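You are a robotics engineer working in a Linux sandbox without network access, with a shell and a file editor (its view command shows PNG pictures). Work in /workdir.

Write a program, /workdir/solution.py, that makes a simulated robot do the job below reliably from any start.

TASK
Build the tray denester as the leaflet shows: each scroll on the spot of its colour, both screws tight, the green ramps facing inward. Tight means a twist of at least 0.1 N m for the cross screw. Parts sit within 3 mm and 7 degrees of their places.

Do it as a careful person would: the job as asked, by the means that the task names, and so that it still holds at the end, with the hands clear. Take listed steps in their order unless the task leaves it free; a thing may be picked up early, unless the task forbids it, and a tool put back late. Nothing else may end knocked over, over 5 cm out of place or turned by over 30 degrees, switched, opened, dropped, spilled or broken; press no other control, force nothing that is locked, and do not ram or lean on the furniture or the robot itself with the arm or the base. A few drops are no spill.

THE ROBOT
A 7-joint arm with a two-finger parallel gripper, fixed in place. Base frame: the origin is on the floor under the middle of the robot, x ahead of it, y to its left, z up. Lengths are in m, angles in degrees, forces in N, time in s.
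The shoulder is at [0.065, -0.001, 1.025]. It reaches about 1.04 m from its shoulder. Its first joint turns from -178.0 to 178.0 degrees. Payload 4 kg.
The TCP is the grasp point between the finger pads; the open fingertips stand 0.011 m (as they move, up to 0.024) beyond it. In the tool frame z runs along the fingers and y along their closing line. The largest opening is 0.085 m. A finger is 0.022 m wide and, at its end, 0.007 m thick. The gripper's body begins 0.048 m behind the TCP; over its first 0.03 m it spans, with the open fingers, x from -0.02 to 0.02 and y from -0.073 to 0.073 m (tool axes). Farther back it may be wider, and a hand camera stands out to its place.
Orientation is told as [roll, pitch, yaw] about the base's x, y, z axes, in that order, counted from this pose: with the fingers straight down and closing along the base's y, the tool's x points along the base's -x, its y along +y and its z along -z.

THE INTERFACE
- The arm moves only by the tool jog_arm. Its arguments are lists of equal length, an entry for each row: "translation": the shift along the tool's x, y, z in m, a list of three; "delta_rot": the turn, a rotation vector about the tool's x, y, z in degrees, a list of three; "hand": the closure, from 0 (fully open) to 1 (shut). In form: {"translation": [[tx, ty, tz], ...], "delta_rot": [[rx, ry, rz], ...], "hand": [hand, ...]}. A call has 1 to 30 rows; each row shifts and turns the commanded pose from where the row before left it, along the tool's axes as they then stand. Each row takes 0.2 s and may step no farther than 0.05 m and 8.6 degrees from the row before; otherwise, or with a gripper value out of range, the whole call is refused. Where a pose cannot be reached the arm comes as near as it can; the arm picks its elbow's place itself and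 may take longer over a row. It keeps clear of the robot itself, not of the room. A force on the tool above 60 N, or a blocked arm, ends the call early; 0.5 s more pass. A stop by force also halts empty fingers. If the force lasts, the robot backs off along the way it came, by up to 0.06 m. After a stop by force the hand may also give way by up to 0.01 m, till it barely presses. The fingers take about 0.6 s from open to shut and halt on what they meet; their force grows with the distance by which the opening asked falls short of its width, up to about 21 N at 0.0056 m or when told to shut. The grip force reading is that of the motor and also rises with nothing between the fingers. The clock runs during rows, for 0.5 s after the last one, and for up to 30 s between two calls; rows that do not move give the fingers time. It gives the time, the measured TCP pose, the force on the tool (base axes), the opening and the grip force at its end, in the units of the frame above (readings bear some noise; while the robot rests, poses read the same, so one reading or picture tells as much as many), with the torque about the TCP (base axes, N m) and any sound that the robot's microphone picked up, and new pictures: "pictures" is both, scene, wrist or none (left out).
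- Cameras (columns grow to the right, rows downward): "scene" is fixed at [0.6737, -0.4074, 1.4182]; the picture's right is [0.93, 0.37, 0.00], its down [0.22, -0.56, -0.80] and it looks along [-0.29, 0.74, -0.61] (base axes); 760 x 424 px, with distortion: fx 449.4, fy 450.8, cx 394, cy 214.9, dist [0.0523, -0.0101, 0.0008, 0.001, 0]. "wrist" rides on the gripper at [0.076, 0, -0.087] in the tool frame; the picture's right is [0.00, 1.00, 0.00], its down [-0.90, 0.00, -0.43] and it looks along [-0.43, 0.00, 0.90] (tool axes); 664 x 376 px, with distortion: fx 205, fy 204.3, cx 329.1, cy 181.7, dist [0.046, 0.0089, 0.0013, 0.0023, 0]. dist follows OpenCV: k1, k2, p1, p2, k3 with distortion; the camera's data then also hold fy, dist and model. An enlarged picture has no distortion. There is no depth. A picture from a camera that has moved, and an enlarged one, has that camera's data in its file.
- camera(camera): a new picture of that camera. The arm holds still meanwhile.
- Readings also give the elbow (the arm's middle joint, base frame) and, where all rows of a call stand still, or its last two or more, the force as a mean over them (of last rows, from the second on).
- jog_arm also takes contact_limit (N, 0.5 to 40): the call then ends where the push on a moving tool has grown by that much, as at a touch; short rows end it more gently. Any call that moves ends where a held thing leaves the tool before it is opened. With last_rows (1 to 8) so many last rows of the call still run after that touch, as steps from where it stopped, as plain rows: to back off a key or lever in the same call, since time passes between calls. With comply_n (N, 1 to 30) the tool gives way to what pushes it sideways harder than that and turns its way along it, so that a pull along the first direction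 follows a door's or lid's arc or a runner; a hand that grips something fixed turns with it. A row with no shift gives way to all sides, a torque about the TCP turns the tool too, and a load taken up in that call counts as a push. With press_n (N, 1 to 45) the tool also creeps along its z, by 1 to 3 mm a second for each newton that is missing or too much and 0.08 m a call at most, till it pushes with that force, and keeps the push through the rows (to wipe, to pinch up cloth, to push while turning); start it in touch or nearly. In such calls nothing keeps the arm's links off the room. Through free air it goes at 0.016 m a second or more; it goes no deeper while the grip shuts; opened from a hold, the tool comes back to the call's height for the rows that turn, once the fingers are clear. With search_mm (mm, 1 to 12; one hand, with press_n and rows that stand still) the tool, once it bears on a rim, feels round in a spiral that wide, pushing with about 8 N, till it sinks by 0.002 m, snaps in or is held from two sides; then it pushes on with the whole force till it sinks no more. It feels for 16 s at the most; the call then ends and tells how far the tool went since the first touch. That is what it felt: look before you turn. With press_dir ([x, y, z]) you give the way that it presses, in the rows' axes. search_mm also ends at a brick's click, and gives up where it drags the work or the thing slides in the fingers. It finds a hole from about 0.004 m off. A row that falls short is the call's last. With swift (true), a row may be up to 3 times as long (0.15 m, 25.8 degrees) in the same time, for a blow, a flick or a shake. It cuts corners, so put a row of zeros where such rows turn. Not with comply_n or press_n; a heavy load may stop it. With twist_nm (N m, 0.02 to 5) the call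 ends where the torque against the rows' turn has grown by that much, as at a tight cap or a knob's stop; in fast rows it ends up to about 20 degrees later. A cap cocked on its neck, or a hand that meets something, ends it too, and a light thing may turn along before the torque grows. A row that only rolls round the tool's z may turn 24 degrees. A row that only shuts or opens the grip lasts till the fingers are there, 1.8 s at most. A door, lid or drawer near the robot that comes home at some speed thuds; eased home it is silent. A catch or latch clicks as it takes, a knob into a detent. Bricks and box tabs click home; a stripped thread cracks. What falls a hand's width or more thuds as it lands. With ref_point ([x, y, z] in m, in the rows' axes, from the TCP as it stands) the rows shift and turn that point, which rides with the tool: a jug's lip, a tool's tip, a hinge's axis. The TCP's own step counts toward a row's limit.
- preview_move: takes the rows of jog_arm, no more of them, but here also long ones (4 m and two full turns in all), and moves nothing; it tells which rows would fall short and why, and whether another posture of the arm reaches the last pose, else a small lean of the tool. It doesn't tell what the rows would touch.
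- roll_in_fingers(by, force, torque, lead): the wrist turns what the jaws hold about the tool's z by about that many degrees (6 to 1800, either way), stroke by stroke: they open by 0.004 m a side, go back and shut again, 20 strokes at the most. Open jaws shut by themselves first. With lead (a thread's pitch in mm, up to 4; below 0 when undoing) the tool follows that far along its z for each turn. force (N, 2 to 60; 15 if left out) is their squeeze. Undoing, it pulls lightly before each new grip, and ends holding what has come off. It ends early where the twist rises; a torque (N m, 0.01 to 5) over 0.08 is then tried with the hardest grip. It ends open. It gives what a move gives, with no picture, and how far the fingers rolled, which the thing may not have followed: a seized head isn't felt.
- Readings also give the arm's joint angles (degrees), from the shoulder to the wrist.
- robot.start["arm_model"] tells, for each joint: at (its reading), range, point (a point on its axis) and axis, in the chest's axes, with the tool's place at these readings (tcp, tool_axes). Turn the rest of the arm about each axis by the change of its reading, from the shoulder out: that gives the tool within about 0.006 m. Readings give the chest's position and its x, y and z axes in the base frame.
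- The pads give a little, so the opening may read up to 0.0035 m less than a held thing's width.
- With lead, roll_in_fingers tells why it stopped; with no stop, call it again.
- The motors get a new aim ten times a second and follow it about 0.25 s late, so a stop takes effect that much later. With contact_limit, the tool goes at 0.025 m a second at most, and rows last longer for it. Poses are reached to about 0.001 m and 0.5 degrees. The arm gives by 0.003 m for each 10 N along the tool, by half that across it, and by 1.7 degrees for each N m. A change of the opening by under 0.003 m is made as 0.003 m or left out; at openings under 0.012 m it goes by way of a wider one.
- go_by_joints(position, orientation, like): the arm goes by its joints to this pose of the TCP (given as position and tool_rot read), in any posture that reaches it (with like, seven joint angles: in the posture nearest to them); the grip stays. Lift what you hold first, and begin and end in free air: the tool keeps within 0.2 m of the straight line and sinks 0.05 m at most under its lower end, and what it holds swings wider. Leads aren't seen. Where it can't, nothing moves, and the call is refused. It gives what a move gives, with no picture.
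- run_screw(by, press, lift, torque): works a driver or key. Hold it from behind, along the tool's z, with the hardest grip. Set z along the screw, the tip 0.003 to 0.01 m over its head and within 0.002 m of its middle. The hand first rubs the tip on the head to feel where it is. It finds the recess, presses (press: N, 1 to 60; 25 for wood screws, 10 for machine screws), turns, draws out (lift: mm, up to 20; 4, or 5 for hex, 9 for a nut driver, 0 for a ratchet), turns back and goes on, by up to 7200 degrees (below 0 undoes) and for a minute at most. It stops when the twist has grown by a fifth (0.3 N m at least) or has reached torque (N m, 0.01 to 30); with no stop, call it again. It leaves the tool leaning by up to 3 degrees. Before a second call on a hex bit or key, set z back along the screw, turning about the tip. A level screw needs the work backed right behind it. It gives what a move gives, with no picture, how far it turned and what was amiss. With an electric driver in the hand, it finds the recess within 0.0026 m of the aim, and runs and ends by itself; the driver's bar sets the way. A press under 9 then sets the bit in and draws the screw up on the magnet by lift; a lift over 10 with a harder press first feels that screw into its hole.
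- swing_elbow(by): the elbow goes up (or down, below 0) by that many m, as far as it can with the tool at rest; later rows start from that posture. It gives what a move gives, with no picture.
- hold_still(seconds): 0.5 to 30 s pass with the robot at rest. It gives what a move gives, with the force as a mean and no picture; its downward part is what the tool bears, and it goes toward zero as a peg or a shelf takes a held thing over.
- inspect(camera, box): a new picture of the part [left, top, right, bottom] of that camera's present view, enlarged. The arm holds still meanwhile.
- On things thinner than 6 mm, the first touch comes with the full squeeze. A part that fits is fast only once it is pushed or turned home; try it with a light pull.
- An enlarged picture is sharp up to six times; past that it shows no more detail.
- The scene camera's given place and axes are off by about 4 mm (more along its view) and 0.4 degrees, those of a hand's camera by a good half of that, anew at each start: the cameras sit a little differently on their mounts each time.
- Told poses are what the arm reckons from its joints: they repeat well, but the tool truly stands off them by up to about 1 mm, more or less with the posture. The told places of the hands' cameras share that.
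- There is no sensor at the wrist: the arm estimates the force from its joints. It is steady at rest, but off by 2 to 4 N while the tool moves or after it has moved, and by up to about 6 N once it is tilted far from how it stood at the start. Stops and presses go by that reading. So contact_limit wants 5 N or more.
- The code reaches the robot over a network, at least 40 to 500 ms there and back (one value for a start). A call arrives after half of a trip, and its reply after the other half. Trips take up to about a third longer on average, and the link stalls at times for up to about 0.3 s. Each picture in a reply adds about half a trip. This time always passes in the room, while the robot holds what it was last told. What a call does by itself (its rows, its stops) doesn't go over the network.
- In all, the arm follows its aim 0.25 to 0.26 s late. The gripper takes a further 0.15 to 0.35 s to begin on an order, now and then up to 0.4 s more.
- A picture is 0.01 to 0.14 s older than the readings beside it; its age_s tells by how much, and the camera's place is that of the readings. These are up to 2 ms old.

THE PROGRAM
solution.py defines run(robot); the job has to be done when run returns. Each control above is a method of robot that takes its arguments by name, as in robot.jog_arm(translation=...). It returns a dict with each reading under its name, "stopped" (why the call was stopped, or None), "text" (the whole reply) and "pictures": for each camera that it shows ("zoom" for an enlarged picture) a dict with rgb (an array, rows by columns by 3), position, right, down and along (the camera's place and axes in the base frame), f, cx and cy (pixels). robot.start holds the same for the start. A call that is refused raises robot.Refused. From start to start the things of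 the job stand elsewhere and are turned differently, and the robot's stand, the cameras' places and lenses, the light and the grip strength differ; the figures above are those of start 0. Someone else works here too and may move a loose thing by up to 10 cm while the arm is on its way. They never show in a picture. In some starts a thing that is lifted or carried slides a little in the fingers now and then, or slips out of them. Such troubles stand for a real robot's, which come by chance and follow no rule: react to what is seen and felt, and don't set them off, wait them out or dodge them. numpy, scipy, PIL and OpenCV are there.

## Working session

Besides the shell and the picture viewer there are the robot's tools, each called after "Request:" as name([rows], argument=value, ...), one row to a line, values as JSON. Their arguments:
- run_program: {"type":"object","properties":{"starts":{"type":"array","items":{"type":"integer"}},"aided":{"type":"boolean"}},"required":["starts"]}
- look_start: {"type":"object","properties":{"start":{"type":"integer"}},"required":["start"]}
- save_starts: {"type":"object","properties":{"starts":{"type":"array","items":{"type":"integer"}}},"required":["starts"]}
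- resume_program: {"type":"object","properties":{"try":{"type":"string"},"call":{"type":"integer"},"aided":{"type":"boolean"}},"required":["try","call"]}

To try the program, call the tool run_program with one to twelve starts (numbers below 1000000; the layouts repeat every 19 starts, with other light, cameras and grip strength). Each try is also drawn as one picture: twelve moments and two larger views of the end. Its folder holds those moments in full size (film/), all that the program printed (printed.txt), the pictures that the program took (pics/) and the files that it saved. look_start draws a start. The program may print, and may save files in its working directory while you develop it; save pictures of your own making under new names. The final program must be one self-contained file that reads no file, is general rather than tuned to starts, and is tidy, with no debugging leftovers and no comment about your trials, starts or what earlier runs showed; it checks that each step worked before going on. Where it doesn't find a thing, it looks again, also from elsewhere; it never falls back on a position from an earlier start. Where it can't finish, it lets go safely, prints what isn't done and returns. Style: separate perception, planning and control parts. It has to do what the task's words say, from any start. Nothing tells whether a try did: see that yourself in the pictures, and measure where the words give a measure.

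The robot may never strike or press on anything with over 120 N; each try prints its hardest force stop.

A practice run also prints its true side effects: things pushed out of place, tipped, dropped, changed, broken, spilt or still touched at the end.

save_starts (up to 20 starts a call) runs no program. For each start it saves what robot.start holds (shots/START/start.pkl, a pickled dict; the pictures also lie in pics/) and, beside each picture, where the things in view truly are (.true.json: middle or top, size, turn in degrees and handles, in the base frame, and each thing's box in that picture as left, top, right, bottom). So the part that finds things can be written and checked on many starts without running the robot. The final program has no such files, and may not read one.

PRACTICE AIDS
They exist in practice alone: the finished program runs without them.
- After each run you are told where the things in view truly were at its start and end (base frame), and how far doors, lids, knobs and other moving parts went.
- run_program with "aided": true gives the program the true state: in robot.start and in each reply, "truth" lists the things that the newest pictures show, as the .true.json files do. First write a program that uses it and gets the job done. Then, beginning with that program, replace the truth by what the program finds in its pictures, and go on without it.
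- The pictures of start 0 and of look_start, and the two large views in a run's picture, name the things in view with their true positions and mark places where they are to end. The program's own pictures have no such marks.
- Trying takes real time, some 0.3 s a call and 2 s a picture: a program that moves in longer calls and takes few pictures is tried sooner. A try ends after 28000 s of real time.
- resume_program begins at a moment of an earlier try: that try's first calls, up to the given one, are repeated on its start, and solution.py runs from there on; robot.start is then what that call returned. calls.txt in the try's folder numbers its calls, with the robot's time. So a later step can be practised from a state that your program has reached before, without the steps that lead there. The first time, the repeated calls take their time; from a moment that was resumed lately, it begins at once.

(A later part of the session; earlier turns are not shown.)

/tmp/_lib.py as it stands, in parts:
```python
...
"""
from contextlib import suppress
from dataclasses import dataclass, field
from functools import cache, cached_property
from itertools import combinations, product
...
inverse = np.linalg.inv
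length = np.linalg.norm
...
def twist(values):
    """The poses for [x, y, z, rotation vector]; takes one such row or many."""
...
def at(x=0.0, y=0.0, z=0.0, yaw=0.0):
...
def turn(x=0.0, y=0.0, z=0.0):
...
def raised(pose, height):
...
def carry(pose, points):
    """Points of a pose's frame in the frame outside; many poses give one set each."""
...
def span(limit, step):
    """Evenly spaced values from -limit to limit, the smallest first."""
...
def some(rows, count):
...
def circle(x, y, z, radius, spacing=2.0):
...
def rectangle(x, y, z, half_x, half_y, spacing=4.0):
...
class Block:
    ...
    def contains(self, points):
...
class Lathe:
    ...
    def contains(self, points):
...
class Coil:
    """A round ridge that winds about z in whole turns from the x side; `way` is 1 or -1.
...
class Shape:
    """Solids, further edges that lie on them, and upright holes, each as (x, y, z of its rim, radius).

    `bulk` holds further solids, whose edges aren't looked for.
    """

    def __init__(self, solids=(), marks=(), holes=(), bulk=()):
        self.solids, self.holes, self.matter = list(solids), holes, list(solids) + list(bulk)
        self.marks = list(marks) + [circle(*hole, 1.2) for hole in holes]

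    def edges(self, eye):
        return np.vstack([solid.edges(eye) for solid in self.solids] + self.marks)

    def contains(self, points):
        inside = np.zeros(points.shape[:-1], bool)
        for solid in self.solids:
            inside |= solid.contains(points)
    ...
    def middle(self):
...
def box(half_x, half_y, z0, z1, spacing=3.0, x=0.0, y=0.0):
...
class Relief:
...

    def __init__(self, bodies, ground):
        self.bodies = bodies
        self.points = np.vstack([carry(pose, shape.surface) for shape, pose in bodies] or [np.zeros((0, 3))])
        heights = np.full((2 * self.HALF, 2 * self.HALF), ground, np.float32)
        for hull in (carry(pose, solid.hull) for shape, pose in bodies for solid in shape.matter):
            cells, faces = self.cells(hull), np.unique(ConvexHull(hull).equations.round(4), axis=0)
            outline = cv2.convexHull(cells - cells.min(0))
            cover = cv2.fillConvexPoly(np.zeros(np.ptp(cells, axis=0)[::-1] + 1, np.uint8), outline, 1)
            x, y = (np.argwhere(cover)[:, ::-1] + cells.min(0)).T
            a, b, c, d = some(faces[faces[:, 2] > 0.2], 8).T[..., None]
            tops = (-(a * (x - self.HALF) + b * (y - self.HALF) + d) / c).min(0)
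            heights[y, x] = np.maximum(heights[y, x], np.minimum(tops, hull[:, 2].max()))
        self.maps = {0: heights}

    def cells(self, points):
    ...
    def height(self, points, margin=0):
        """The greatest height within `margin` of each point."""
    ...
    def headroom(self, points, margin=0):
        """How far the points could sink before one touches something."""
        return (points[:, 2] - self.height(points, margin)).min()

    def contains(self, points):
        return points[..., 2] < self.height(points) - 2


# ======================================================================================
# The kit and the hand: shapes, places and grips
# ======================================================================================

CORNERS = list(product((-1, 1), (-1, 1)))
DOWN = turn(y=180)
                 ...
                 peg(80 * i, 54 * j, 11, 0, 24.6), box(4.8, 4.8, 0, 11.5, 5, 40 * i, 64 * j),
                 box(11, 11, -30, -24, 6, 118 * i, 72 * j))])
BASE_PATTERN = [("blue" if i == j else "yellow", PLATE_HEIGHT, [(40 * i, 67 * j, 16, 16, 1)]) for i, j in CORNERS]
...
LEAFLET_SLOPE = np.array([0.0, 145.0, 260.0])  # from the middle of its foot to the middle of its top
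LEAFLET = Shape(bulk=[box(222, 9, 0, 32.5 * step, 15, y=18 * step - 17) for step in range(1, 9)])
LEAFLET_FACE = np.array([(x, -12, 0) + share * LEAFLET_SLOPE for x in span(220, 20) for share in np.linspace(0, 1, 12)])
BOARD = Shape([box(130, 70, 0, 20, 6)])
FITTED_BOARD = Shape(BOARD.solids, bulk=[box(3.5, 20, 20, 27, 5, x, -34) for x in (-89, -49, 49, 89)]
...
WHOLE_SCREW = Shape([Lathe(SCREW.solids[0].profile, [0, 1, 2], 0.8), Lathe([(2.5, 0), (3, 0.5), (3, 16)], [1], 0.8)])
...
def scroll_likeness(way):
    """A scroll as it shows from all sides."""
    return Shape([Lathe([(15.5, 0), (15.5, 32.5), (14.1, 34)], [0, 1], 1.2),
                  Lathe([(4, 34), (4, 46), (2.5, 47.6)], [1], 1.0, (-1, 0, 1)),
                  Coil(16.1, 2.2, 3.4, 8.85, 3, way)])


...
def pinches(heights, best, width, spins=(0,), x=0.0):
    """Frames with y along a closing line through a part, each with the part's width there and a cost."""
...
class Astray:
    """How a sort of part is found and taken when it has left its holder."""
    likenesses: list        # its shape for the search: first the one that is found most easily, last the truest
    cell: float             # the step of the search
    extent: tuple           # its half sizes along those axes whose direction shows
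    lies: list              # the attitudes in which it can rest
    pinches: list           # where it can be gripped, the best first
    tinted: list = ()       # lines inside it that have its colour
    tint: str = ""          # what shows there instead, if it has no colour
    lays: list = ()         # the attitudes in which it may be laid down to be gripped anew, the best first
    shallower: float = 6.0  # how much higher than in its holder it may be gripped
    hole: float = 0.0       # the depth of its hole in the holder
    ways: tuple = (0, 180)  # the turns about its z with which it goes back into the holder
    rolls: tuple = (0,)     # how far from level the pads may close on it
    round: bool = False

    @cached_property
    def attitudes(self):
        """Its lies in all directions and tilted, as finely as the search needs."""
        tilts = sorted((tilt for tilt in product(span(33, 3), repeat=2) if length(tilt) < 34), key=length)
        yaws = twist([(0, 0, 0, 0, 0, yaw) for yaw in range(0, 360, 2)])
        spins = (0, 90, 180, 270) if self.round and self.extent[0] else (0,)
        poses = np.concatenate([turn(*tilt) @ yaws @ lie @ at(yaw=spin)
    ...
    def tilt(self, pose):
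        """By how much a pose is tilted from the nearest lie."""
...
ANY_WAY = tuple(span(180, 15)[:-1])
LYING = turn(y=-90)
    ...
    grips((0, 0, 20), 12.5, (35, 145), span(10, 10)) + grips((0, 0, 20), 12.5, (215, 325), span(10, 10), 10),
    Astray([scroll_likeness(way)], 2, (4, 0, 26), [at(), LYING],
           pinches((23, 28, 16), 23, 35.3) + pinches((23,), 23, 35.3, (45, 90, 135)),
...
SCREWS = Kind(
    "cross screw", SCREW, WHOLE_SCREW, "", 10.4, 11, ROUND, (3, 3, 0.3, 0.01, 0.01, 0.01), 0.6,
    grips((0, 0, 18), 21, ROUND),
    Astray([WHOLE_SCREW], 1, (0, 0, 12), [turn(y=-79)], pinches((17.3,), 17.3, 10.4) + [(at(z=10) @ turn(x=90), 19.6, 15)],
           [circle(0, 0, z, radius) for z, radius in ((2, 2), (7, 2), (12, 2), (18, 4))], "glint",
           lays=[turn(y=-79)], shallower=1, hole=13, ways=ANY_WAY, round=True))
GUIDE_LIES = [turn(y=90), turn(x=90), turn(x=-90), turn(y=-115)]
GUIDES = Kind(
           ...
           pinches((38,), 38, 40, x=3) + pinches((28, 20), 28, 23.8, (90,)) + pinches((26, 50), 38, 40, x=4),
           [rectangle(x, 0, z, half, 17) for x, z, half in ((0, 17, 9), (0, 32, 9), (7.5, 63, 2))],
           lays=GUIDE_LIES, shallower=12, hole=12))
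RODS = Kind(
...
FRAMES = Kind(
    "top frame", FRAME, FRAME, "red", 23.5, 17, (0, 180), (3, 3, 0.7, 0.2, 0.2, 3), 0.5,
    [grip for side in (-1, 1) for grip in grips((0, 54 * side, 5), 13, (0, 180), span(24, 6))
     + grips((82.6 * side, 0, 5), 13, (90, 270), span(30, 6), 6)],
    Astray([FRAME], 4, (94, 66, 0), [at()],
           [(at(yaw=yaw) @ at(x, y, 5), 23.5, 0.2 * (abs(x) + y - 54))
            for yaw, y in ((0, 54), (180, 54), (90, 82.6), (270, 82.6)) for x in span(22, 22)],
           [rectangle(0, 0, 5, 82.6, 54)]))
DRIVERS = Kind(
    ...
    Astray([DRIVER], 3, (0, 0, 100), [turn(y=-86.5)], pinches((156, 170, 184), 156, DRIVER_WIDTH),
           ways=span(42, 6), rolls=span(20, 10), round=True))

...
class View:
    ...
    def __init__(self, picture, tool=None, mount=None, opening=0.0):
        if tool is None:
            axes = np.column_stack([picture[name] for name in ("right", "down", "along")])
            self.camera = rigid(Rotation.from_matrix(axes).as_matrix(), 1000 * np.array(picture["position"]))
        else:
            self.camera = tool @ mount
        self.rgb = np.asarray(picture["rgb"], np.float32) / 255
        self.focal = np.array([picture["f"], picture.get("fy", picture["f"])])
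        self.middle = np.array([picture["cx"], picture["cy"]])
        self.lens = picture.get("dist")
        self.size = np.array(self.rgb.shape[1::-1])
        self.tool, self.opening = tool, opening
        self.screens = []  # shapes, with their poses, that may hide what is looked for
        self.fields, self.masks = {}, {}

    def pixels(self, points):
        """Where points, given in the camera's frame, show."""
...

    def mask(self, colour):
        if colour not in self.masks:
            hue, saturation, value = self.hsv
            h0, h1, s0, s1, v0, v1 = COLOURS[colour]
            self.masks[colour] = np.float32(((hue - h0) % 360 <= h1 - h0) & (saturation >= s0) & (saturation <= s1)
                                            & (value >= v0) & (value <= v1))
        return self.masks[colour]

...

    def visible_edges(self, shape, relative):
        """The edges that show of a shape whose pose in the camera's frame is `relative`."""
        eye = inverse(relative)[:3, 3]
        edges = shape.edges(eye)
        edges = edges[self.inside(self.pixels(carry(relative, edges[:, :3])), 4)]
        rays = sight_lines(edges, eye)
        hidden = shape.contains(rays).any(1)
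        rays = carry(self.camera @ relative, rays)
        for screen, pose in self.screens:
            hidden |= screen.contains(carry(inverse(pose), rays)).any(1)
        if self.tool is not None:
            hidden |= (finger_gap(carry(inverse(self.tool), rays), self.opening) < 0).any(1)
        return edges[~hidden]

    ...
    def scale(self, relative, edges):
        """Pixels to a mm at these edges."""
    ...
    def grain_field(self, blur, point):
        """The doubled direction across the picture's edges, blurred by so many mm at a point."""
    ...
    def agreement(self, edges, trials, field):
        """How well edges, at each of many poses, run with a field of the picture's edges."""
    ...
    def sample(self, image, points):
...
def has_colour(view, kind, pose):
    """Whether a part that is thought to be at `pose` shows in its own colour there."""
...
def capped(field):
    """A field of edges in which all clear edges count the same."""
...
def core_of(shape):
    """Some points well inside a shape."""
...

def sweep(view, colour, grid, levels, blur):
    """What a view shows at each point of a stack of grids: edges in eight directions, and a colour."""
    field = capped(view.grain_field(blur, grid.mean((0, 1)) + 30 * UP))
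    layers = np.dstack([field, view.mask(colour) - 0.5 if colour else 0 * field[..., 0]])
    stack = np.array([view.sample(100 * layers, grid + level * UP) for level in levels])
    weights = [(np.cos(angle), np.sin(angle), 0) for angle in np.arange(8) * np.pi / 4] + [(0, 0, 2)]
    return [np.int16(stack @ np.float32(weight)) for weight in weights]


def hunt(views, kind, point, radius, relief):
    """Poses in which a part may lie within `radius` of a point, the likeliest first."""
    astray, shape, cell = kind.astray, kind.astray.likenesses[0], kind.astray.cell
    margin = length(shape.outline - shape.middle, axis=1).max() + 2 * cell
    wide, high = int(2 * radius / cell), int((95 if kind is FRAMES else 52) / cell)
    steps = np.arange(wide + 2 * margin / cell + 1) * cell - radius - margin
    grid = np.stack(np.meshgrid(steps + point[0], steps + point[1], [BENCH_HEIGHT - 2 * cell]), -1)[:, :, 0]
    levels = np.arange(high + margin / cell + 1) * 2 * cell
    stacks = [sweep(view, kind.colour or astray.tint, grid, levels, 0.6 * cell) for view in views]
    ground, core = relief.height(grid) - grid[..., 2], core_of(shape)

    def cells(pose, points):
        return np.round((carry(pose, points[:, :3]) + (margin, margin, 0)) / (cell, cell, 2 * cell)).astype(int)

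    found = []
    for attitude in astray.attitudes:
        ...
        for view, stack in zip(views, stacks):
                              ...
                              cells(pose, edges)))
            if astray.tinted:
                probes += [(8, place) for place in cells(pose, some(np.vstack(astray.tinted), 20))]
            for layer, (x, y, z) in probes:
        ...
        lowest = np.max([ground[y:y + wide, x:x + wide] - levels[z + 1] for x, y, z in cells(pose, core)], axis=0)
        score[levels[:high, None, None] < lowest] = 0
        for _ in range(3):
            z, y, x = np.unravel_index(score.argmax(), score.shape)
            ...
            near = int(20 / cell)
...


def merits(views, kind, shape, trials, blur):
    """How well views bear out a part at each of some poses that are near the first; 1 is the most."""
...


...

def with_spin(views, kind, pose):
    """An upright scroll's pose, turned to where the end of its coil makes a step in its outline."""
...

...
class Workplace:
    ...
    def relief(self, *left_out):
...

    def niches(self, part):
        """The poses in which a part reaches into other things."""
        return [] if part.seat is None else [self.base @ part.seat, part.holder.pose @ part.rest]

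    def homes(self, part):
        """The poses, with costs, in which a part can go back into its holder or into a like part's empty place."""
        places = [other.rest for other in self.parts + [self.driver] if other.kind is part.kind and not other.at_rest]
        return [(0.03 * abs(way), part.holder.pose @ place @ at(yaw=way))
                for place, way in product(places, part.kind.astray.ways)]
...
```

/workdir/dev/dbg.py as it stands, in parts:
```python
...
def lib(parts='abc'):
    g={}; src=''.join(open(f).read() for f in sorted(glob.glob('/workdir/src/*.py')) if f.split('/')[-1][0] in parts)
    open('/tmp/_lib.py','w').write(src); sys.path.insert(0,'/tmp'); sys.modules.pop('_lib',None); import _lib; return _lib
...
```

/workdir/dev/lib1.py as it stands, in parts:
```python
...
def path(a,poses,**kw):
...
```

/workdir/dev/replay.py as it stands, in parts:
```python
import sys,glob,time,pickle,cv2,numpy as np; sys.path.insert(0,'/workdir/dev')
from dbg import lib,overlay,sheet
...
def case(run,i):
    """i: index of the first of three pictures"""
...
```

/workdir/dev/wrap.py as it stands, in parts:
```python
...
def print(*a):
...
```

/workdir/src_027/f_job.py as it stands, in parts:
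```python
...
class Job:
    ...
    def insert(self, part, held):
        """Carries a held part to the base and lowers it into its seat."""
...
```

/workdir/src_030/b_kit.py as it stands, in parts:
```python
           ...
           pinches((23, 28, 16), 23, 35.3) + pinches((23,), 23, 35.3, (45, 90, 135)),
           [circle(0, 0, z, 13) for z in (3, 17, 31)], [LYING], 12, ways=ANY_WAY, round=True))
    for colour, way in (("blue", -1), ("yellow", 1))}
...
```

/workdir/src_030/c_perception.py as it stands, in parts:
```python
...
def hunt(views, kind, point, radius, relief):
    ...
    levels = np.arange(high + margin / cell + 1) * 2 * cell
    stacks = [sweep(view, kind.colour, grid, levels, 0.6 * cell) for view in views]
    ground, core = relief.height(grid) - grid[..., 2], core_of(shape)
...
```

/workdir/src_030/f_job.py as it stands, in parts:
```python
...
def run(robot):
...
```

View /tmp/m.png

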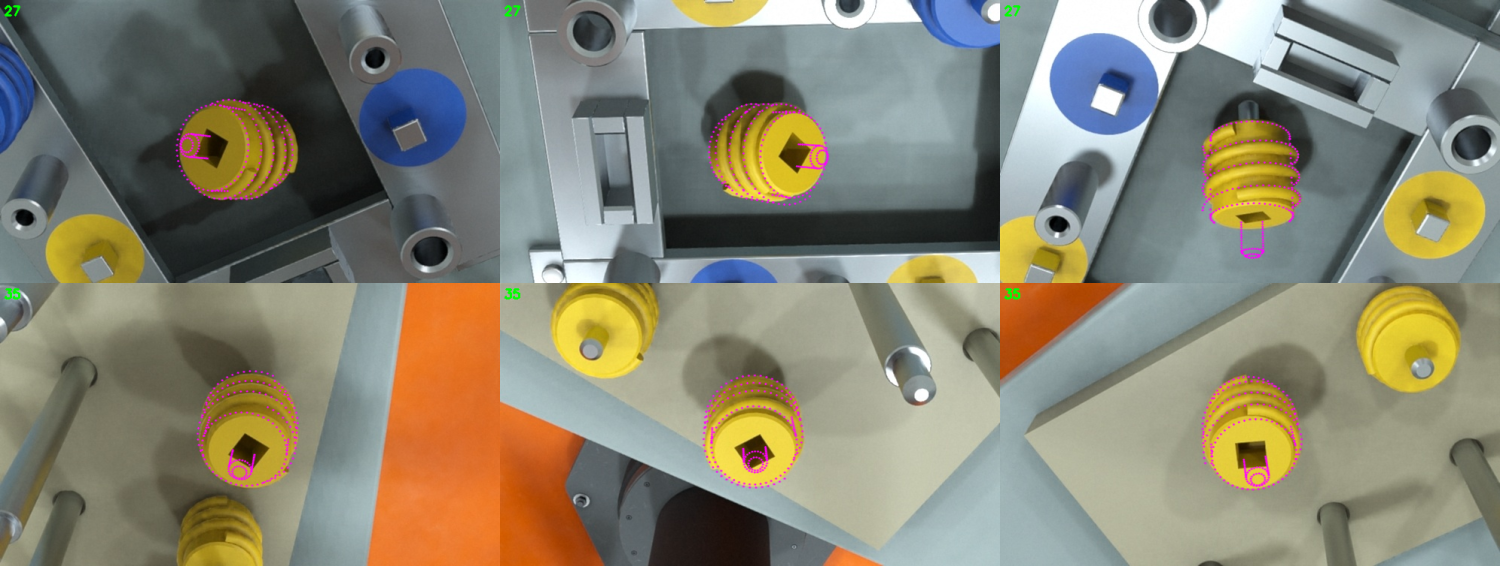

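```bash
cd /workdir; cp src_030/*.py src/; cat > dev/ed.py <<'EOF'
A,B,C,D,E,F=['/workdir/src/'+n+'.py' for n in 'a_geometry b_kit c_perception d_planning e_control f_job'.split()]
def sub(f,a,b,n=1):
    s=open(f).read(); assert s.count(a)>=1,(f,a); assert n==0 or s.count(a)==n,(f,a,s.count(a)); open(f,'w').write(s.replace(a,b))
def between(f,a,b,new):
    """replaces from the start of a up to the start of b"""
    s=open(f).read(); i=s.index(a); j=s.index(b,i+1) if b else len(s); open(f,'w').write(s[:i]+new+s[j:])
EOF
python - <<'EOF'
import sys; sys.path.insert(0,'/workdir/dev')
from ed import *
# geometry
sub(A,'from contextlib import suppress\n','from contextlib import suppress\nfrom copy import copy\n')
sub(A,'''    `bulk` holds further solids, whose edges aren't looked for.
    """

    def __init__(self, solids=(), marks=(), holes=(), bulk=()):
        self.solids, self.holes, self.matter = list(solids), holes, list(solids) + list(bulk)
''','''    `bulk` holds further solids, whose edges aren't looked for, and `hollow` is the free room under them.
    """

    def __init__(self, solids=(), marks=(), holes=(), bulk=(), hollow=None):
        self.solids, self.matter = list(solids), list(solids) + list(bulk)
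        self.holes, self.hollow = holes, hollow
''')
sub(A,'''    def __init__(self, bodies, ground):
        self.points''','''    def __init__(self, bodies, ground):
        self.bodies = bodies
        self.points''')
sub(A,'''        return (points[:, 2] - self.height(points, margin)).min()
''','''        return (points[:, 2] - self.height(points, margin)).min()

    def admits(self, points, slack):
        """Whether all the points are in free air or in a hollow, to within `slack`."""
        free = points[:, 2] > self.height(points) - slack
        for shape, pose in self.bodies:
            if shape.hollow:
                free |= shape.hollow.contains(carry(inverse(pose), points))
        return free.all()
''')
# kit
sub(B,'''                 box(11, 11, -30, -24, 6, 118 * i, 72 * j))])''','''                 box(11, 11, -30, -24, 6, 118 * i, 72 * j))],
             hollow=box(110, 95, -33, -5))''')
sub(B,'''BOARD = Shape(''','''LEAFLET_FACE = np.array([(x, -12, 0) + share * LEAFLET_SLOPE for x in span(220, 20) for share in np.linspace(0, 1, 12)])
BOARD = Shape(''')
sub(B,'''                  Coil(16.1, 2.2, 3.4, 8.85, 3, way)])''','''                  Coil(16.1, 2.2, 3.4, 8.85, 3, way)], [rectangle(0, 0, 0, 5, 5, 0.8)])''')
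sub(B,'''    tinted: list = ()       # lines inside it that have its colour
''','''    tint: tuple = None      # what shows on it, a colour or "glint", and lines inside it along which that shows
    merits: tuple = (0.42, 0.6)  # from which merit on a likeness is worth a try, and from which on it is sure
''')
sub(B,'''    rolls: tuple = (0,)     # how far from level the pads may close on it
''','')
sub(B,'''(4, 0, 26), [at(), LYING],''','''(4, 0, 26), [at(), LYING, turn(y=-150)],''')
sub(B,"[circle(0, 0, z, 13) for z in (3, 17, 31)], [LYING], 12, ways=ANY_WAY, round=True))","(colour, [circle(0, 0, z, 13) for z in (3, 17, 31)]), lays=[LYING], shallower=12, ways=ANY_WAY, round=True))")
between(B,"    Astray([WHOLE_SCREW]","GUIDE_LIES =",'''    Astray([WHOLE_SCREW], 1, (0, 0, 12), [turn(y=-79), DOWN],
           pinches((17.3,), 17.3, 10.4) + [(at(z=10) @ turn(x=90), 19.6, 15), (at(z=7), 6, 25)],
           ("glint", [circle(0, 0, z, radius) for z, radius in ((2, 2), (7, 2), (12, 2), (18, 4))]), (0.34, 0.45),
           lays=[turn(y=-79)], shallower=1, hole=13, ways=ANY_WAY, round=True))
''')
sub(B,'''           [rectangle(x, 0, z, half, 17) for x, z, half in ((0, 17, 9), (0, 32, 9), (7.5, 63, 2))],
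           GUIDE_LIES, 12, hole=12))''','''           ("green", [rectangle(x, 0, z, half, 17) for x, z, half in ((0, 17, 9), (0, 32, 9), (7.5, 63, 2))]),
           lays=GUIDE_LIES, shallower=12, hole=12))''')
sub(B,"           [rectangle(0, 0, 5, 82.6, 54)]))",'           ("red", [rectangle(0, 0, 5, 82.6, 54)])))')
sub(B,"ways=span(42, 6), rolls=span(20, 10), round=True","ways=span(42, 6), round=True")
# perception
sub(C,'''    def mask(self, colour):
        if colour not in self.masks:
''','''    def mask(self, colour):
        """Where a colour shows; "glint" stands for the many small contrasts on shiny metal."""
        if colour == "glint":
            return np.float32(np.hypot(*(slope[..., 0] for slope in self.slopes)) > 1.5 * self.grain)
        if colour not in self.masks:
''')
sub(C,'''        self.fields, self.masks = {}, {}
''','''        self.fields, self.masks = {}, {}
        self.blot = np.zeros(self.rgb.shape[:2], np.float32)  # where the edges of known things were taken out
''')
sub(C,'''    def visible_edges(self, shape, relative):''','''    def without(self, bodies):
        """A copy from which the edges of known things and the leaflet's print are taken out."""
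        view, sheet = copy(self), np.zeros_like(self.blot)
        view.blot, view.fields, view.grain = np.zeros_like(self.blot), {}, self.grain
        for shape, pose in bodies:
            relative = inverse(self.camera) @ pose
            if shape is LEAFLET:
                points = carry(relative, LEAFLET_FACE)
                if (points[:, 2] > 30).any():
                    cv2.fillConvexPoly(sheet, cv2.convexHull(np.int32(self.pixels(points[points[:, 2] > 30]))), 1)
            elif len(edges := self.visible_edges(Shape(shape.matter, shape.marks), relative)):
                ends = [self.pixels(carry(relative, edges[:, :3] + far * edges[:, 3:])) for far in (-2.5, 2.5)]
                width = 1 + int(2.5 * np.median(self.scale(relative, edges)))
                cv2.polylines(view.blot, np.int32(np.stack(ends, 1).round()), False, 1, width)
        view.slopes = [slope * ((1 - view.blot) * (1 - sheet))[..., None] for slope in self.slopes]
        return view

    def visible_edges(self, shape, relative):''')
sub(C,'''def sweep(view, colour, grid, levels, blur):
    """What a view shows at each point of a stack of grids: edges in eight directions, and a colour."""''','''def sweep(view, tint, grid, levels, blur):
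    """What a view shows at each point of a stack of grids: edges in eight directions, and a tint."""''')
sub(C,'view.mask(colour) - 0.5 if colour else','view.mask(tint[0]) - 0.5 if tint else')
sub(C,'sweep(view, kind.colour, grid','sweep(view, astray.tint, grid')
sub(C,'''            if astray.tinted:
                probes += [(8, place) for place in cells(pose, some(np.vstack(astray.tinted), 20))]''','''            if astray.tint:
                probes += [(8, place) for place in cells(pose, some(np.vstack(astray.tint[1]), 20))]''')
sub(C,'''        score[levels[:high, None, None] < lowest] = 0
''','''        sunk = levels[:high, None, None] < lowest
        sunk[1] &= ~hollow
        score[sunk] = 0
''')
sub(C,'''    ground, core = relief.height(grid) - grid[..., 2], core_of(shape)
''','''    ground, core = relief.height(grid) - grid[..., 2], core_of(shape)
    hollow = relief.near_hollow(grid[:wide, :wide] + (margin, margin, 10), margin)
''')
sub(C,'''    hollow = relief.near_hollow(grid[:wide, :wide] + (margin, margin, 10), margin)
''','')
sub(C,'''        sunk = levels[:high, None, None] < lowest
        sunk[1] &= ~hollow
        score[sunk] = 0
''','''        sunk = levels[:high, None, None] < lowest
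        sunk[1] &= carry(pose, core)[:, 2].max() > 20  # what lies flat on the bench may reach under the base
        score[sunk] = 0
''')
between(C,'def merits(','def with_spin','''def merits(views, shape, tint, trials, blur):
    """How well views bear out a shape at each of some poses that are near the first; 1 is the most."""
    total, counts = 0.0, []
    for view in views:
        edges = view.visible_edges(shape, inverse(view.camera) @ trials[0])
        if len(edges) >= 20:
            score = view.agreement(edges, trials, capped(view.grain_field(blur, trials[0, :3, 3])))
            score += 0.3 * view.sample(view.blot, carry(trials, some(edges, 40)[:, :3])).mean(1)
            if tint:
                inside = carry(trials, some(np.vstack(tint[1]), 40)[:, :3])
                score = 0.7 * score + 0.3 * (2 * view.sample(view.mask(tint[0]), inside).mean(1) - 1)
            total = total + len(edges) * score
            counts.append(len(edges))
    if len(counts) < 2:
        return np.zeros(len(trials))
    return total / max(sum(counts), 0.35 * len(views) * len(shape.edges(np.array([300.0, 0, 300]))))


def polish(views, shapes, tint, pose, spread, cell):
    """The merit of that pose near this one which views bear out best for some shapes, and the pose."""
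    dice, results = np.random.default_rng(0), []
    for shape in shapes:
        for share in (1.5, 1, 1, 0.6, 0.6, 0.4, 0.3):
            changes = np.vstack([np.zeros(6), dice.normal(size=(250, 6)) * spread * share])
            trials = pose @ at(*shape.middle) @ twist(changes) @ at(*-shape.middle)
            scores = merits(views, shape, tint, trials, cell * (0.6 if share > 0.5 else 0.3))
            pose = trials[scores.argmax()]
        results.append(scores.max())
    return np.mean(results), pose


def recognise(views, kind, point, radius, relief, niches):
    """The merits and poses in which a part may lie near a point, the best first.

    It rests on the relief and can't reach into it, unless it is at one of the poses in `niches`.
    """
    astray, found = kind.astray, []
    levers = np.sqrt(np.sum(np.square(astray.extent)) - np.square(astray.extent))
    spread = astray.cell * np.r_[1, 1, 1, np.degrees(1 / np.maximum(levers, 4))]
    for view in views:
        view.screens = [(relief, np.eye(4))]
    for niche in niches:
        if length((niche[:3, 3] - point)[:2]) < radius:
            play = np.minimum(spread, kind.play) * (1, 1, 0, 1, 1, 1)
            merit, pose = polish(views, [kind.shape], None, niche, play, astray.cell)
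            if length(pose[:2, 3] - niche[:2, 3]) < 4 and any(has_colour(view, kind, pose) for view in views):
                found.append((merit, pose))
    views = [view.without(relief.bodies) for view in views]
    for guess in hunt(views, kind, point, radius, relief)[:40]:
        merit, pose = polish(views, astray.likenesses, astray.tint, guess, spread, astray.cell)
        if relief.admits(carry(pose, core_of(kind.whole)), 3) and astray.tilt(pose) < 42:
            floating = relief.headroom(carry(pose, kind.whole.surface), 2) > 7
            found.append((merit - 0.15 * floating, pose))
    return sorted(found, key=lambda item: -item[0])


''')
between(D,'    def niches(self, part):','    def homes','''    def niches(self, part):
        """The poses in which a part reaches into other things: the empty seats and holes for its kind."""
        like = [other for other in self.parts if other.kind is part.kind]
        depths = (0, -2.5, -5) if part.kind is SCREWS else (0,)
        return ([raised(self.base @ other.seat, depth) for other in like if not other.placed for depth in depths]
                + [other.holder.pose @ other.rest for other in like if not other.at_rest])

''')
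EOF
cat > dev/ev.py <<'EOF'
import sys; sys.path.insert(0,'/workdir/dev')
from replay import *
def mid(k,p): return carry(p,k.whole.middle[None])[0]
def off(k,p,T): return min([length(mid(k,p)-1000*np.array(t['centre'])) for t in T if 'rod' in k.name or 'rod' not in t['name']] or [999])
def one(run,i):
    views,w,part,r,T=case(run,i); t=time.time(); k=part.kind
    f=recognise(views,k,r['point'],r['radius'],w.relief(part.holder if k is FRAMES else None),w.niches(part))
    tr=[x for x in f if off(k,x[1],T)<8]; fa=[x for x in f if off(k,x[1],T)>=8]
    d=lambda x:'%.2f z%.2f off%.0f'%(x[0],x[1][2,2],off(k,x[1],T))
    print(run[-2:],i,k.name,'r%.0f'%r['radius'],'old',d(r['found'][0]) if r['found'] else '-','| TRUE',d(tr[0]) if tr else '-','| FALSE',(d(fa[0]),np.round(mid(k,fa[0][1])).tolist()) if fa else '-','%.0fs'%(time.time()-t),flush=True)
    return f
if __name__=='__main__':
    for a in sys.argv[1:]:
        s,ii=a.split(':')
        for i in ii.split(','): one((s if '_' in s else '030_start'+s),int(i))
EOF
python dev/ev.py 36:75,78,93,96 21:95,98 37:63,66,108,111 > /tmp/o1.txt 2>&1 & python dev/ev.py 30:24,27,32,35 32:38,41,44,47 20:125,220,237 33:125,138 > /tmp/o2.txt 2>&1; wait; cat /tmp/o1.txt /tmp/o2.txt
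```

```text
36 75 cross screw r90 old 0.38 z0.16 off1 | TRUE 0.43 z0.14 off2 | FALSE ('0.40 z-0.03 off84', [583.0, 70.0, 766.0]) 19s
36 78 cross screw r25 old 0.38 z0.19 off2 | TRUE 0.40 z0.20 off1 | FALSE ('0.28 z0.65 off15', [589.0, 149.0, 773.0]) 10s
36 93 cross screw r90 old 0.57 z0.99 off58 | TRUE - | FALSE ('0.62 z0.99 off57', [629.0, 102.0, 766.0]) 17s
36 96 cross screw r25 old 0.47 z0.99 off56 | TRUE - | FALSE ('0.56 z0.99 off56', [627.0, 104.0, 769.0]) 10s
21 95 cross screw r90 old 0.73 z0.98 off35 | TRUE 0.47 z0.22 off1 | FALSE ('0.73 z0.98 off35', [561.0, 158.0, 768.0]) 18s
21 98 cross screw r25 old 0.62 z0.98 off36 | TRUE - | FALSE ('0.63 z0.99 off37', [563.0, 157.0, 767.0]) 10s
37 63 cross screw r90 old 0.64 z0.99 off999 | TRUE - | FALSE ('0.44 z0.43 off999', [511.0, 349.0, 807.0]) 17s
37 66 cross screw r25 old 0.40 z0.97 off999 | TRUE - | FALSE ('0.56 z0.99 off999', [536.0, 480.0, 805.0]) 9s
37 108 cross screw r90 old 0.61 z0.99 off999 | TRUE - | FALSE ('0.67 z0.99 off999', [587.0, 214.0, 767.0]) 18s
37 111 cross screw r25 old 0.49 z0.99 off999 | TRUE - | FALSE ('0.57 z1.00 off999', [587.0, 214.0, 768.0]) 10s
30 24 yellow scroll r135 old 0.76 z-0.63 off2 | TRUE 0.78 z-0.66 off3 | FALSE ('0.70 z0.88 off14', [510.0, 415.0, 772.0]) 39s
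30 27 yellow scroll r34 old 0.74 z0.75 off16 | TRUE 0.76 z-0.65 off4 | FALSE ('0.77 z0.76 off15', [512.0, 414.0, 771.0]) 19s
30 32 yellow scroll r135 old 0.64 z0.99 off14 | TRUE - | FALSE ('0.63 z0.99 off12', [213.0, 486.0, 796.0]) 37s
30 35 yellow scroll r34 old 0.79 z0.99 off15 | TRUE - | FALSE ('0.63 z1.00 off16', [214.0, 486.0, 800.0]) 19s
32 38 bearing bar r135 old 0.44 z0.17 off36 | TRUE - | FALSE ('0.46 z0.19 off38', [461.0, 336.0, 775.0]) 79s
32 41 bearing bar r42 old 0.36 z0.03 off77 | TRUE - | FALSE ('0.44 z0.95 off13', [458.0, 358.0, 758.0]) 28s
32 44 bearing bar r135 old 0.61 z0.10 off246 | TRUE - | FALSE ('0.64 z-0.40 off246', [648.0, 514.0, 751.0]) 78s
32 47 bearing bar r42 old 0.56 z-0.37 off244 | TRUE - | FALSE ('0.61 z0.11 off246', [650.0, 510.0, 769.0]) 28s
20 125 guide rod r135 old 0.55 z0.08 off151 | TRUE - | FALSE ('0.54 z0.04 off146', [690.0, 413.0, 762.0]) 44s
20 220 guide rod r48 old 0.59 z0.99 off15 | TRUE - | FALSE ('0.59 z0.99 off15', [553.0, 432.0, 829.0]) 23s
20 237 guide rod r48 old 0.80 z0.00 off4 | TRUE 0.77 z0.01 off4 | FALSE ('0.54 z0.19 off10', [494.0, 260.0, 755.0]) 23s
33 125 end guide r36 old 0.95 z1.00 off1 | TRUE 0.94 z1.00 off1 | FALSE ('0.44 z-0.58 off10', [666.0, 57.0, 788.0]) 22s
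33 138 end guide r36 old 0.96 z1.00 off1 | TRUE 0.95 z1.00 off1 | FALSE ('0.42 z-0.55 off10', [616.0, 104.0, 789.0]) 22sTraceback (most recent call last):
  File "<stdin>", line 35, in <module>
  File "/workdir/dev/ed.py", line 3, in sub
    s=open(f).read(); assert s.count(a)>=1,(f,a); assert n==0 or s.count(a)==n,(f,a,s.count(a)); open(f,'w').write(s.replace(a,b))
                                                         ^^^^^^^^^^^^^^^^^^^^^
AssertionError: ('/workdir/src/b_kit.py', 'BOARD = Shape(', 2)
```

```bash
cd /workdir; ls /tmp/bash_jobs.$UID/ | tail -2; d=$(ls -td /tmp/bash_jobs.$UID/*/ | sed -n 2p); ls $d; grep -l "LEAFLET_FACE" /tmp/bash_jobs.$UID/*/* 2>/dev/null | head
```

```text
efa50abc5ee8
dev
pics
runs
shots
solution.py
src
src_027
src_030
start0
```

```bash
cd /workdir; cat > /tmp/e1.py <<'EOF'
import sys; sys.path.insert(0,'/workdir/dev')
from ed import *
sub(B,'''\nBOARD = Shape(''','''\nLEAFLET_FACE = np.array([(x, -12, 0) + share * LEAFLET_SLOPE for x in span(220, 20) for share in np.linspace(0, 1, 12)])
BOARD = Shape(''')
sub(B,'''                  Coil(16.1, 2.2, 3.4, 8.85, 3, way)])''','''                  Coil(16.1, 2.2, 3.4, 8.85, 3, way)], [rectangle(0, 0, 0, 5, 5, 0.8)])''')
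sub(B,'''    tinted: list = ()       # lines inside it that have its colour
''','''    tint: tuple = None      # what shows on it, a colour or "glint", and lines inside it along which that shows
    merits: tuple = (0.42, 0.6)  # from which merit on a likeness is worth a try, and from which on it is sure
''')
sub(B,'''    rolls: tuple = (0,)     # how far from level the pads may close on it
''','')
sub(B,'''(4, 0, 26), [at(), LYING],''','''(4, 0, 26), [at(), LYING, turn(y=-150)],''')
sub(B,"[circle(0, 0, z, 13) for z in (3, 17, 31)], [LYING], 12, ways=ANY_WAY, round=True))","(colour, [circle(0, 0, z, 13) for z in (3, 17, 31)]), lays=[LYING], shallower=12, ways=ANY_WAY, round=True))")
between(B,"    Astray([WHOLE_SCREW]","GUIDE_LIES =",'''    Astray([WHOLE_SCREW], 1, (0, 0, 12), [turn(y=-79), DOWN],
           pinches((17.3,), 17.3, 10.4) + [(at(z=10) @ turn(x=90), 19.6, 15), (at(z=7), 6, 25)],
           ("glint", [circle(0, 0, z, radius) for z, radius in ((2, 2), (7, 2), (12, 2), (18, 4))]), (0.34, 0.45),
           lays=[turn(y=-79)], shallower=1, hole=13, ways=ANY_WAY, round=True))
''')
sub(B,'''           [rectangle(x, 0, z, half, 17) for x, z, half in ((0, 17, 9), (0, 32, 9), (7.5, 63, 2))],
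           GUIDE_LIES, 12, hole=12))''','''           ("green", [rectangle(x, 0, z, half, 17) for x, z, half in ((0, 17, 9), (0, 32, 9), (7.5, 63, 2))]),
           lays=GUIDE_LIES, shallower=12, hole=12))''')
sub(B,"           [rectangle(0, 0, 5, 82.6, 54)]))",'           ("red", [rectangle(0, 0, 5, 82.6, 54)])))')
sub(B,"ways=span(42, 6), rolls=span(20, 10), round=True","ways=span(42, 6), round=True")
# perception
sub(C,'''    def mask(self, colour):
        if colour not in self.masks:
''','''    def mask(self, colour):
        """Where a colour shows; "glint" stands for the many small contrasts on shiny metal."""
        if colour == "glint":
            return np.float32(np.hypot(*(slope[..., 0] for slope in self.slopes)) > 1.5 * self.grain)
        if colour not in self.masks:
''')
sub(C,'''        self.fields, self.masks = {}, {}
''','''        self.fields, self.masks = {}, {}
        self.blot = np.zeros(self.rgb.shape[:2], np.float32)  # where the edges of known things were taken out
''')
sub(C,'''    def visible_edges(self, shape, relative):''','''    def without(self, bodies):
        """A copy from which the edges of known things and the leaflet's print are taken out."""
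        view, sheet = copy(self), np.zeros_like(self.blot)
        view.blot, view.fields, view.grain = np.zeros_like(self.blot), {}, self.grain
        for shape, pose in bodies:
            relative = inverse(self.camera) @ pose
            if shape is LEAFLET:
                points = carry(relative, LEAFLET_FACE)
                if (points[:, 2] > 30).any():
                    cv2.fillConvexPoly(sheet, cv2.convexHull(np.int32(self.pixels(points[points[:, 2] > 30]))), 1)
            elif len(edges := self.visible_edges(Shape(shape.matter, shape.marks), relative)):
                ends = [self.pixels(carry(relative, edges[:, :3] + far * edges[:, 3:])) for far in (-2.5, 2.5)]
                width = 1 + int(2.5 * np.median(self.scale(relative, edges)))
                cv2.polylines(view.blot, np.int32(np.stack(ends, 1).round()), False, 1, width)
        view.slopes = [slope * ((1 - view.blot) * (1 - sheet))[..., None] for slope in self.slopes]
        return view

    def visible_edges(self, shape, relative):''')
sub(C,'''def sweep(view, colour, grid, levels, blur):
    """What a view shows at each point of a stack of grids: edges in eight directions, and a colour."""''','''def sweep(view, tint, grid, levels, blur):
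    """What a view shows at each point of a stack of grids: edges in eight directions, and a tint."""''')
sub(C,'view.mask(colour) - 0.5 if colour else','view.mask(tint[0]) - 0.5 if tint else')
sub(C,'sweep(view, kind.colour, grid','sweep(view, astray.tint, grid')
sub(C,'''            if astray.tinted:
                probes += [(8, place) for place in cells(pose, some(np.vstack(astray.tinted), 20))]''','''            if astray.tint:
                probes += [(8, place) for place in cells(pose, some(np.vstack(astray.tint[1]), 20))]''')
sub(C,'''        score[levels[:high, None, None] < lowest] = 0
''','''        sunk = levels[:high, None, None] < lowest
        sunk[1] &= carry(pose, core)[:, 2].max() > 20  # what lies flat on the bench may reach under the base
        score[sunk] = 0
''')
between(C,'def merits(','def with_spin','''def merits(views, shape, tint, trials, blur):
    """How well views bear out a shape at each of some poses that are near the first; 1 is the most."""
    total, counts = 0.0, []
    for view in views:
        edges = view.visible_edges(shape, inverse(view.camera) @ trials[0])
        if len(edges) >= 20:
            score = view.agreement(edges, trials, capped(view.grain_field(blur, trials[0, :3, 3])))
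            score += 0.3 * view.sample(view.blot, carry(trials, some(edges, 40)[:, :3])).mean(1)
            if tint:
                inside = carry(trials, some(np.vstack(tint[1]), 40)[:, :3])
                score = 0.7 * score + 0.3 * (2 * view.sample(view.mask(tint[0]), inside).mean(1) - 1)
            total = total + len(edges) * score
            counts.append(len(edges))
    if len(counts) < 2:
        return np.zeros(len(trials))
    return total / max(sum(counts), 0.35 * len(views) * len(shape.edges(np.array([300.0, 0, 300]))))


def polish(views, shapes, tint, pose, spread, cell):
    """The merit of that pose near this one which views bear out best for some shapes, and the pose."""
    dice, results = np.random.default_rng(0), []
    for shape in shapes:
        for share in (1.5, 1, 1, 0.6, 0.6, 0.4, 0.3):
            changes = np.vstack([np.zeros(6), dice.normal(size=(250, 6)) * spread * share])
            trials = pose @ at(*shape.middle) @ twist(changes) @ at(*-shape.middle)
            scores = merits(views, shape, tint, trials, cell * (0.6 if share > 0.5 else 0.3))
            pose = trials[scores.argmax()]
        results.append(scores.max())
    return np.mean(results), pose


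def recognise(views, kind, point, radius, relief, niches):
    """The merits and poses in which a part may lie near a point, the best first.

    It rests on the relief and can't reach into it, unless it is at one of the poses in `niches`.
    """
    astray, found = kind.astray, []
    levers = np.sqrt(np.sum(np.square(astray.extent)) - np.square(astray.extent))
    spread = astray.cell * np.r_[1, 1, 1, np.degrees(1 / np.maximum(levers, 4))]
    for view in views:
        view.screens = [(relief, np.eye(4))]
    for niche in niches:
        if length((niche[:3, 3] - point)[:2]) < radius:
            play = np.minimum(spread, kind.play) * (1, 1, 0, 1, 1, 1)
            merit, pose = polish(views, [kind.shape], None, niche, play, astray.cell)
            if length(pose[:2, 3] - niche[:2, 3]) < 4 and any(has_colour(view, kind, pose) for view in views):
                found.append((merit, pose))
    views = [view.without(relief.bodies) for view in views]
    for guess in hunt(views, kind, point, radius, relief)[:40]:
        merit, pose = polish(views, astray.likenesses, astray.tint, guess, spread, astray.cell)
        if relief.admits(carry(pose, core_of(kind.whole)), 3) and astray.tilt(pose) < 42:
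            floating = relief.headroom(carry(pose, kind.whole.surface), 2) > 7
            found.append((merit - 0.15 * floating, pose))
    return sorted(found, key=lambda item: -item[0])


''')
between(D,'    def niches(self, part):','    def homes','''    def niches(self, part):
        """The poses in which a part reaches into other things: the empty seats and holes for its kind."""
        like = [other for other in self.parts if other.kind is part.kind]
        depths = (0, -2.5, -5) if part.kind is SCREWS else (0,)
        return ([raised(self.base @ other.seat, depth) for other in like if not other.placed for depth in depths]
                + [other.holder.pose @ other.rest for other in like if not other.at_rest])

''')
EOF
python /tmp/e1.py && { python dev/ev.py 36:75,78,93,96 21:95,98 37:63,66,108,111 33:125 > /tmp/o1.txt 2>&1 & sleep 2; python dev/ev.py 30:24,27,35 32:38,41,47 20:125,220,237 > /tmp/o2.txt 2>&1; wait; cat /tmp/o1.txt /tmp/o2.txt; }
```

```text
36 75 cross screw r90 old 0.38 z0.16 off1 | TRUE 0.51 z0.07 off1 | FALSE ('0.44 z1.00 off13', [592.0, 144.0, 771.0]) 23s
36 78 cross screw r25 old 0.38 z0.19 off2 | TRUE 0.48 z0.13 off1 | FALSE ('0.37 z1.00 off13', [593.0, 144.0, 771.0]) 12s
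36 93 cross screw r90 old 0.57 z0.99 off58 | TRUE - | FALSE ('0.39 z0.47 off116', [736.0, 17.0, 763.0]) 20s
36 96 cross screw r25 old 0.47 z0.99 off56 | TRUE - | FALSE ('0.31 z1.00 off57', [628.0, 102.0, 771.0]) 4s
21 95 cross screw r90 old 0.73 z0.98 off35 | TRUE 0.60 z-0.82 off3 | FALSE ('0.51 z1.00 off21', [522.0, 195.0, 771.0]) 25s
21 98 cross screw r25 old 0.62 z0.98 off36 | TRUE 0.59 z0.22 off1 | FALSE ('0.38 z1.00 off37', [562.0, 157.0, 771.0]) 12s
37 63 cross screw r90 old 0.64 z0.99 off999 | TRUE - | FALSE ('0.41 z-0.93 off999', [533.0, 481.0, 819.0]) 24s
37 66 cross screw r25 old 0.40 z0.97 off999 | TRUE - | FALSE ('0.30 z1.00 off999', [536.0, 482.0, 809.0]) 12s
37 108 cross screw r90 old 0.61 z0.99 off999 | TRUE - | FALSE ('0.40 z-0.94 off999', [528.0, 302.0, 753.0]) 23s
37 111 cross screw r25 old 0.49 z0.99 off999 | TRUE - | FALSE ('0.35 z1.00 off999', [588.0, 213.0, 771.0]) 6s
33 125 end guide r36 old 0.95 z1.00 off1 | TRUE 0.88 z1.00 off1 | FALSE ('0.44 z0.93 off8', [657.0, 66.0, 789.0]) 23s
30 24 yellow scroll r135 old 0.76 z-0.63 off2 | TRUE 0.84 z-0.71 off1 | FALSE ('0.70 z0.90 off14', [510.0, 415.0, 771.0]) 50s
30 27 yellow scroll r34 old 0.74 z0.75 off16 | TRUE 0.90 z-0.76 off1 | FALSE ('0.77 z0.75 off15', [512.0, 414.0, 771.0]) 23s
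30 35 yellow scroll r34 old 0.79 z0.99 off15 | TRUE 0.94 z-1.00 off1 | FALSE ('0.63 z0.99 off16', [214.0, 486.0, 800.0]) 21s
32 38 bearing bar r135 old 0.44 z0.17 off36 | TRUE 0.87 z1.00 off1 | FALSE ('0.74 z1.00 off40', [452.0, 398.0, 745.0]) 77s
32 41 bearing bar r42 old 0.36 z0.03 off77 | TRUE 0.92 z1.00 off1 | FALSE ('0.56 z1.00 off40', [464.0, 319.0, 746.0]) 29s
32 47 bearing bar r42 old 0.56 z-0.37 off244 | TRUE - | FALSE ('0.40 z-0.40 off252', [679.0, 479.0, 760.0]) 27s
20 125 guide rod r135 old 0.55 z0.08 off151 | TRUE 0.78 z0.99 off1 | FALSE ('0.54 z1.00 off129', [575.0, 307.0, 813.0]) 44s
20 220 guide rod r48 old 0.59 z0.99 off15 | TRUE 0.44 z1.00 off3 | FALSE ('0.61 z0.99 off14', [551.0, 435.0, 827.0]) 27s
20 237 guide rod r48 old 0.80 z0.00 off4 | TRUE 0.77 z0.01 off4 | FALSE - 28s
```

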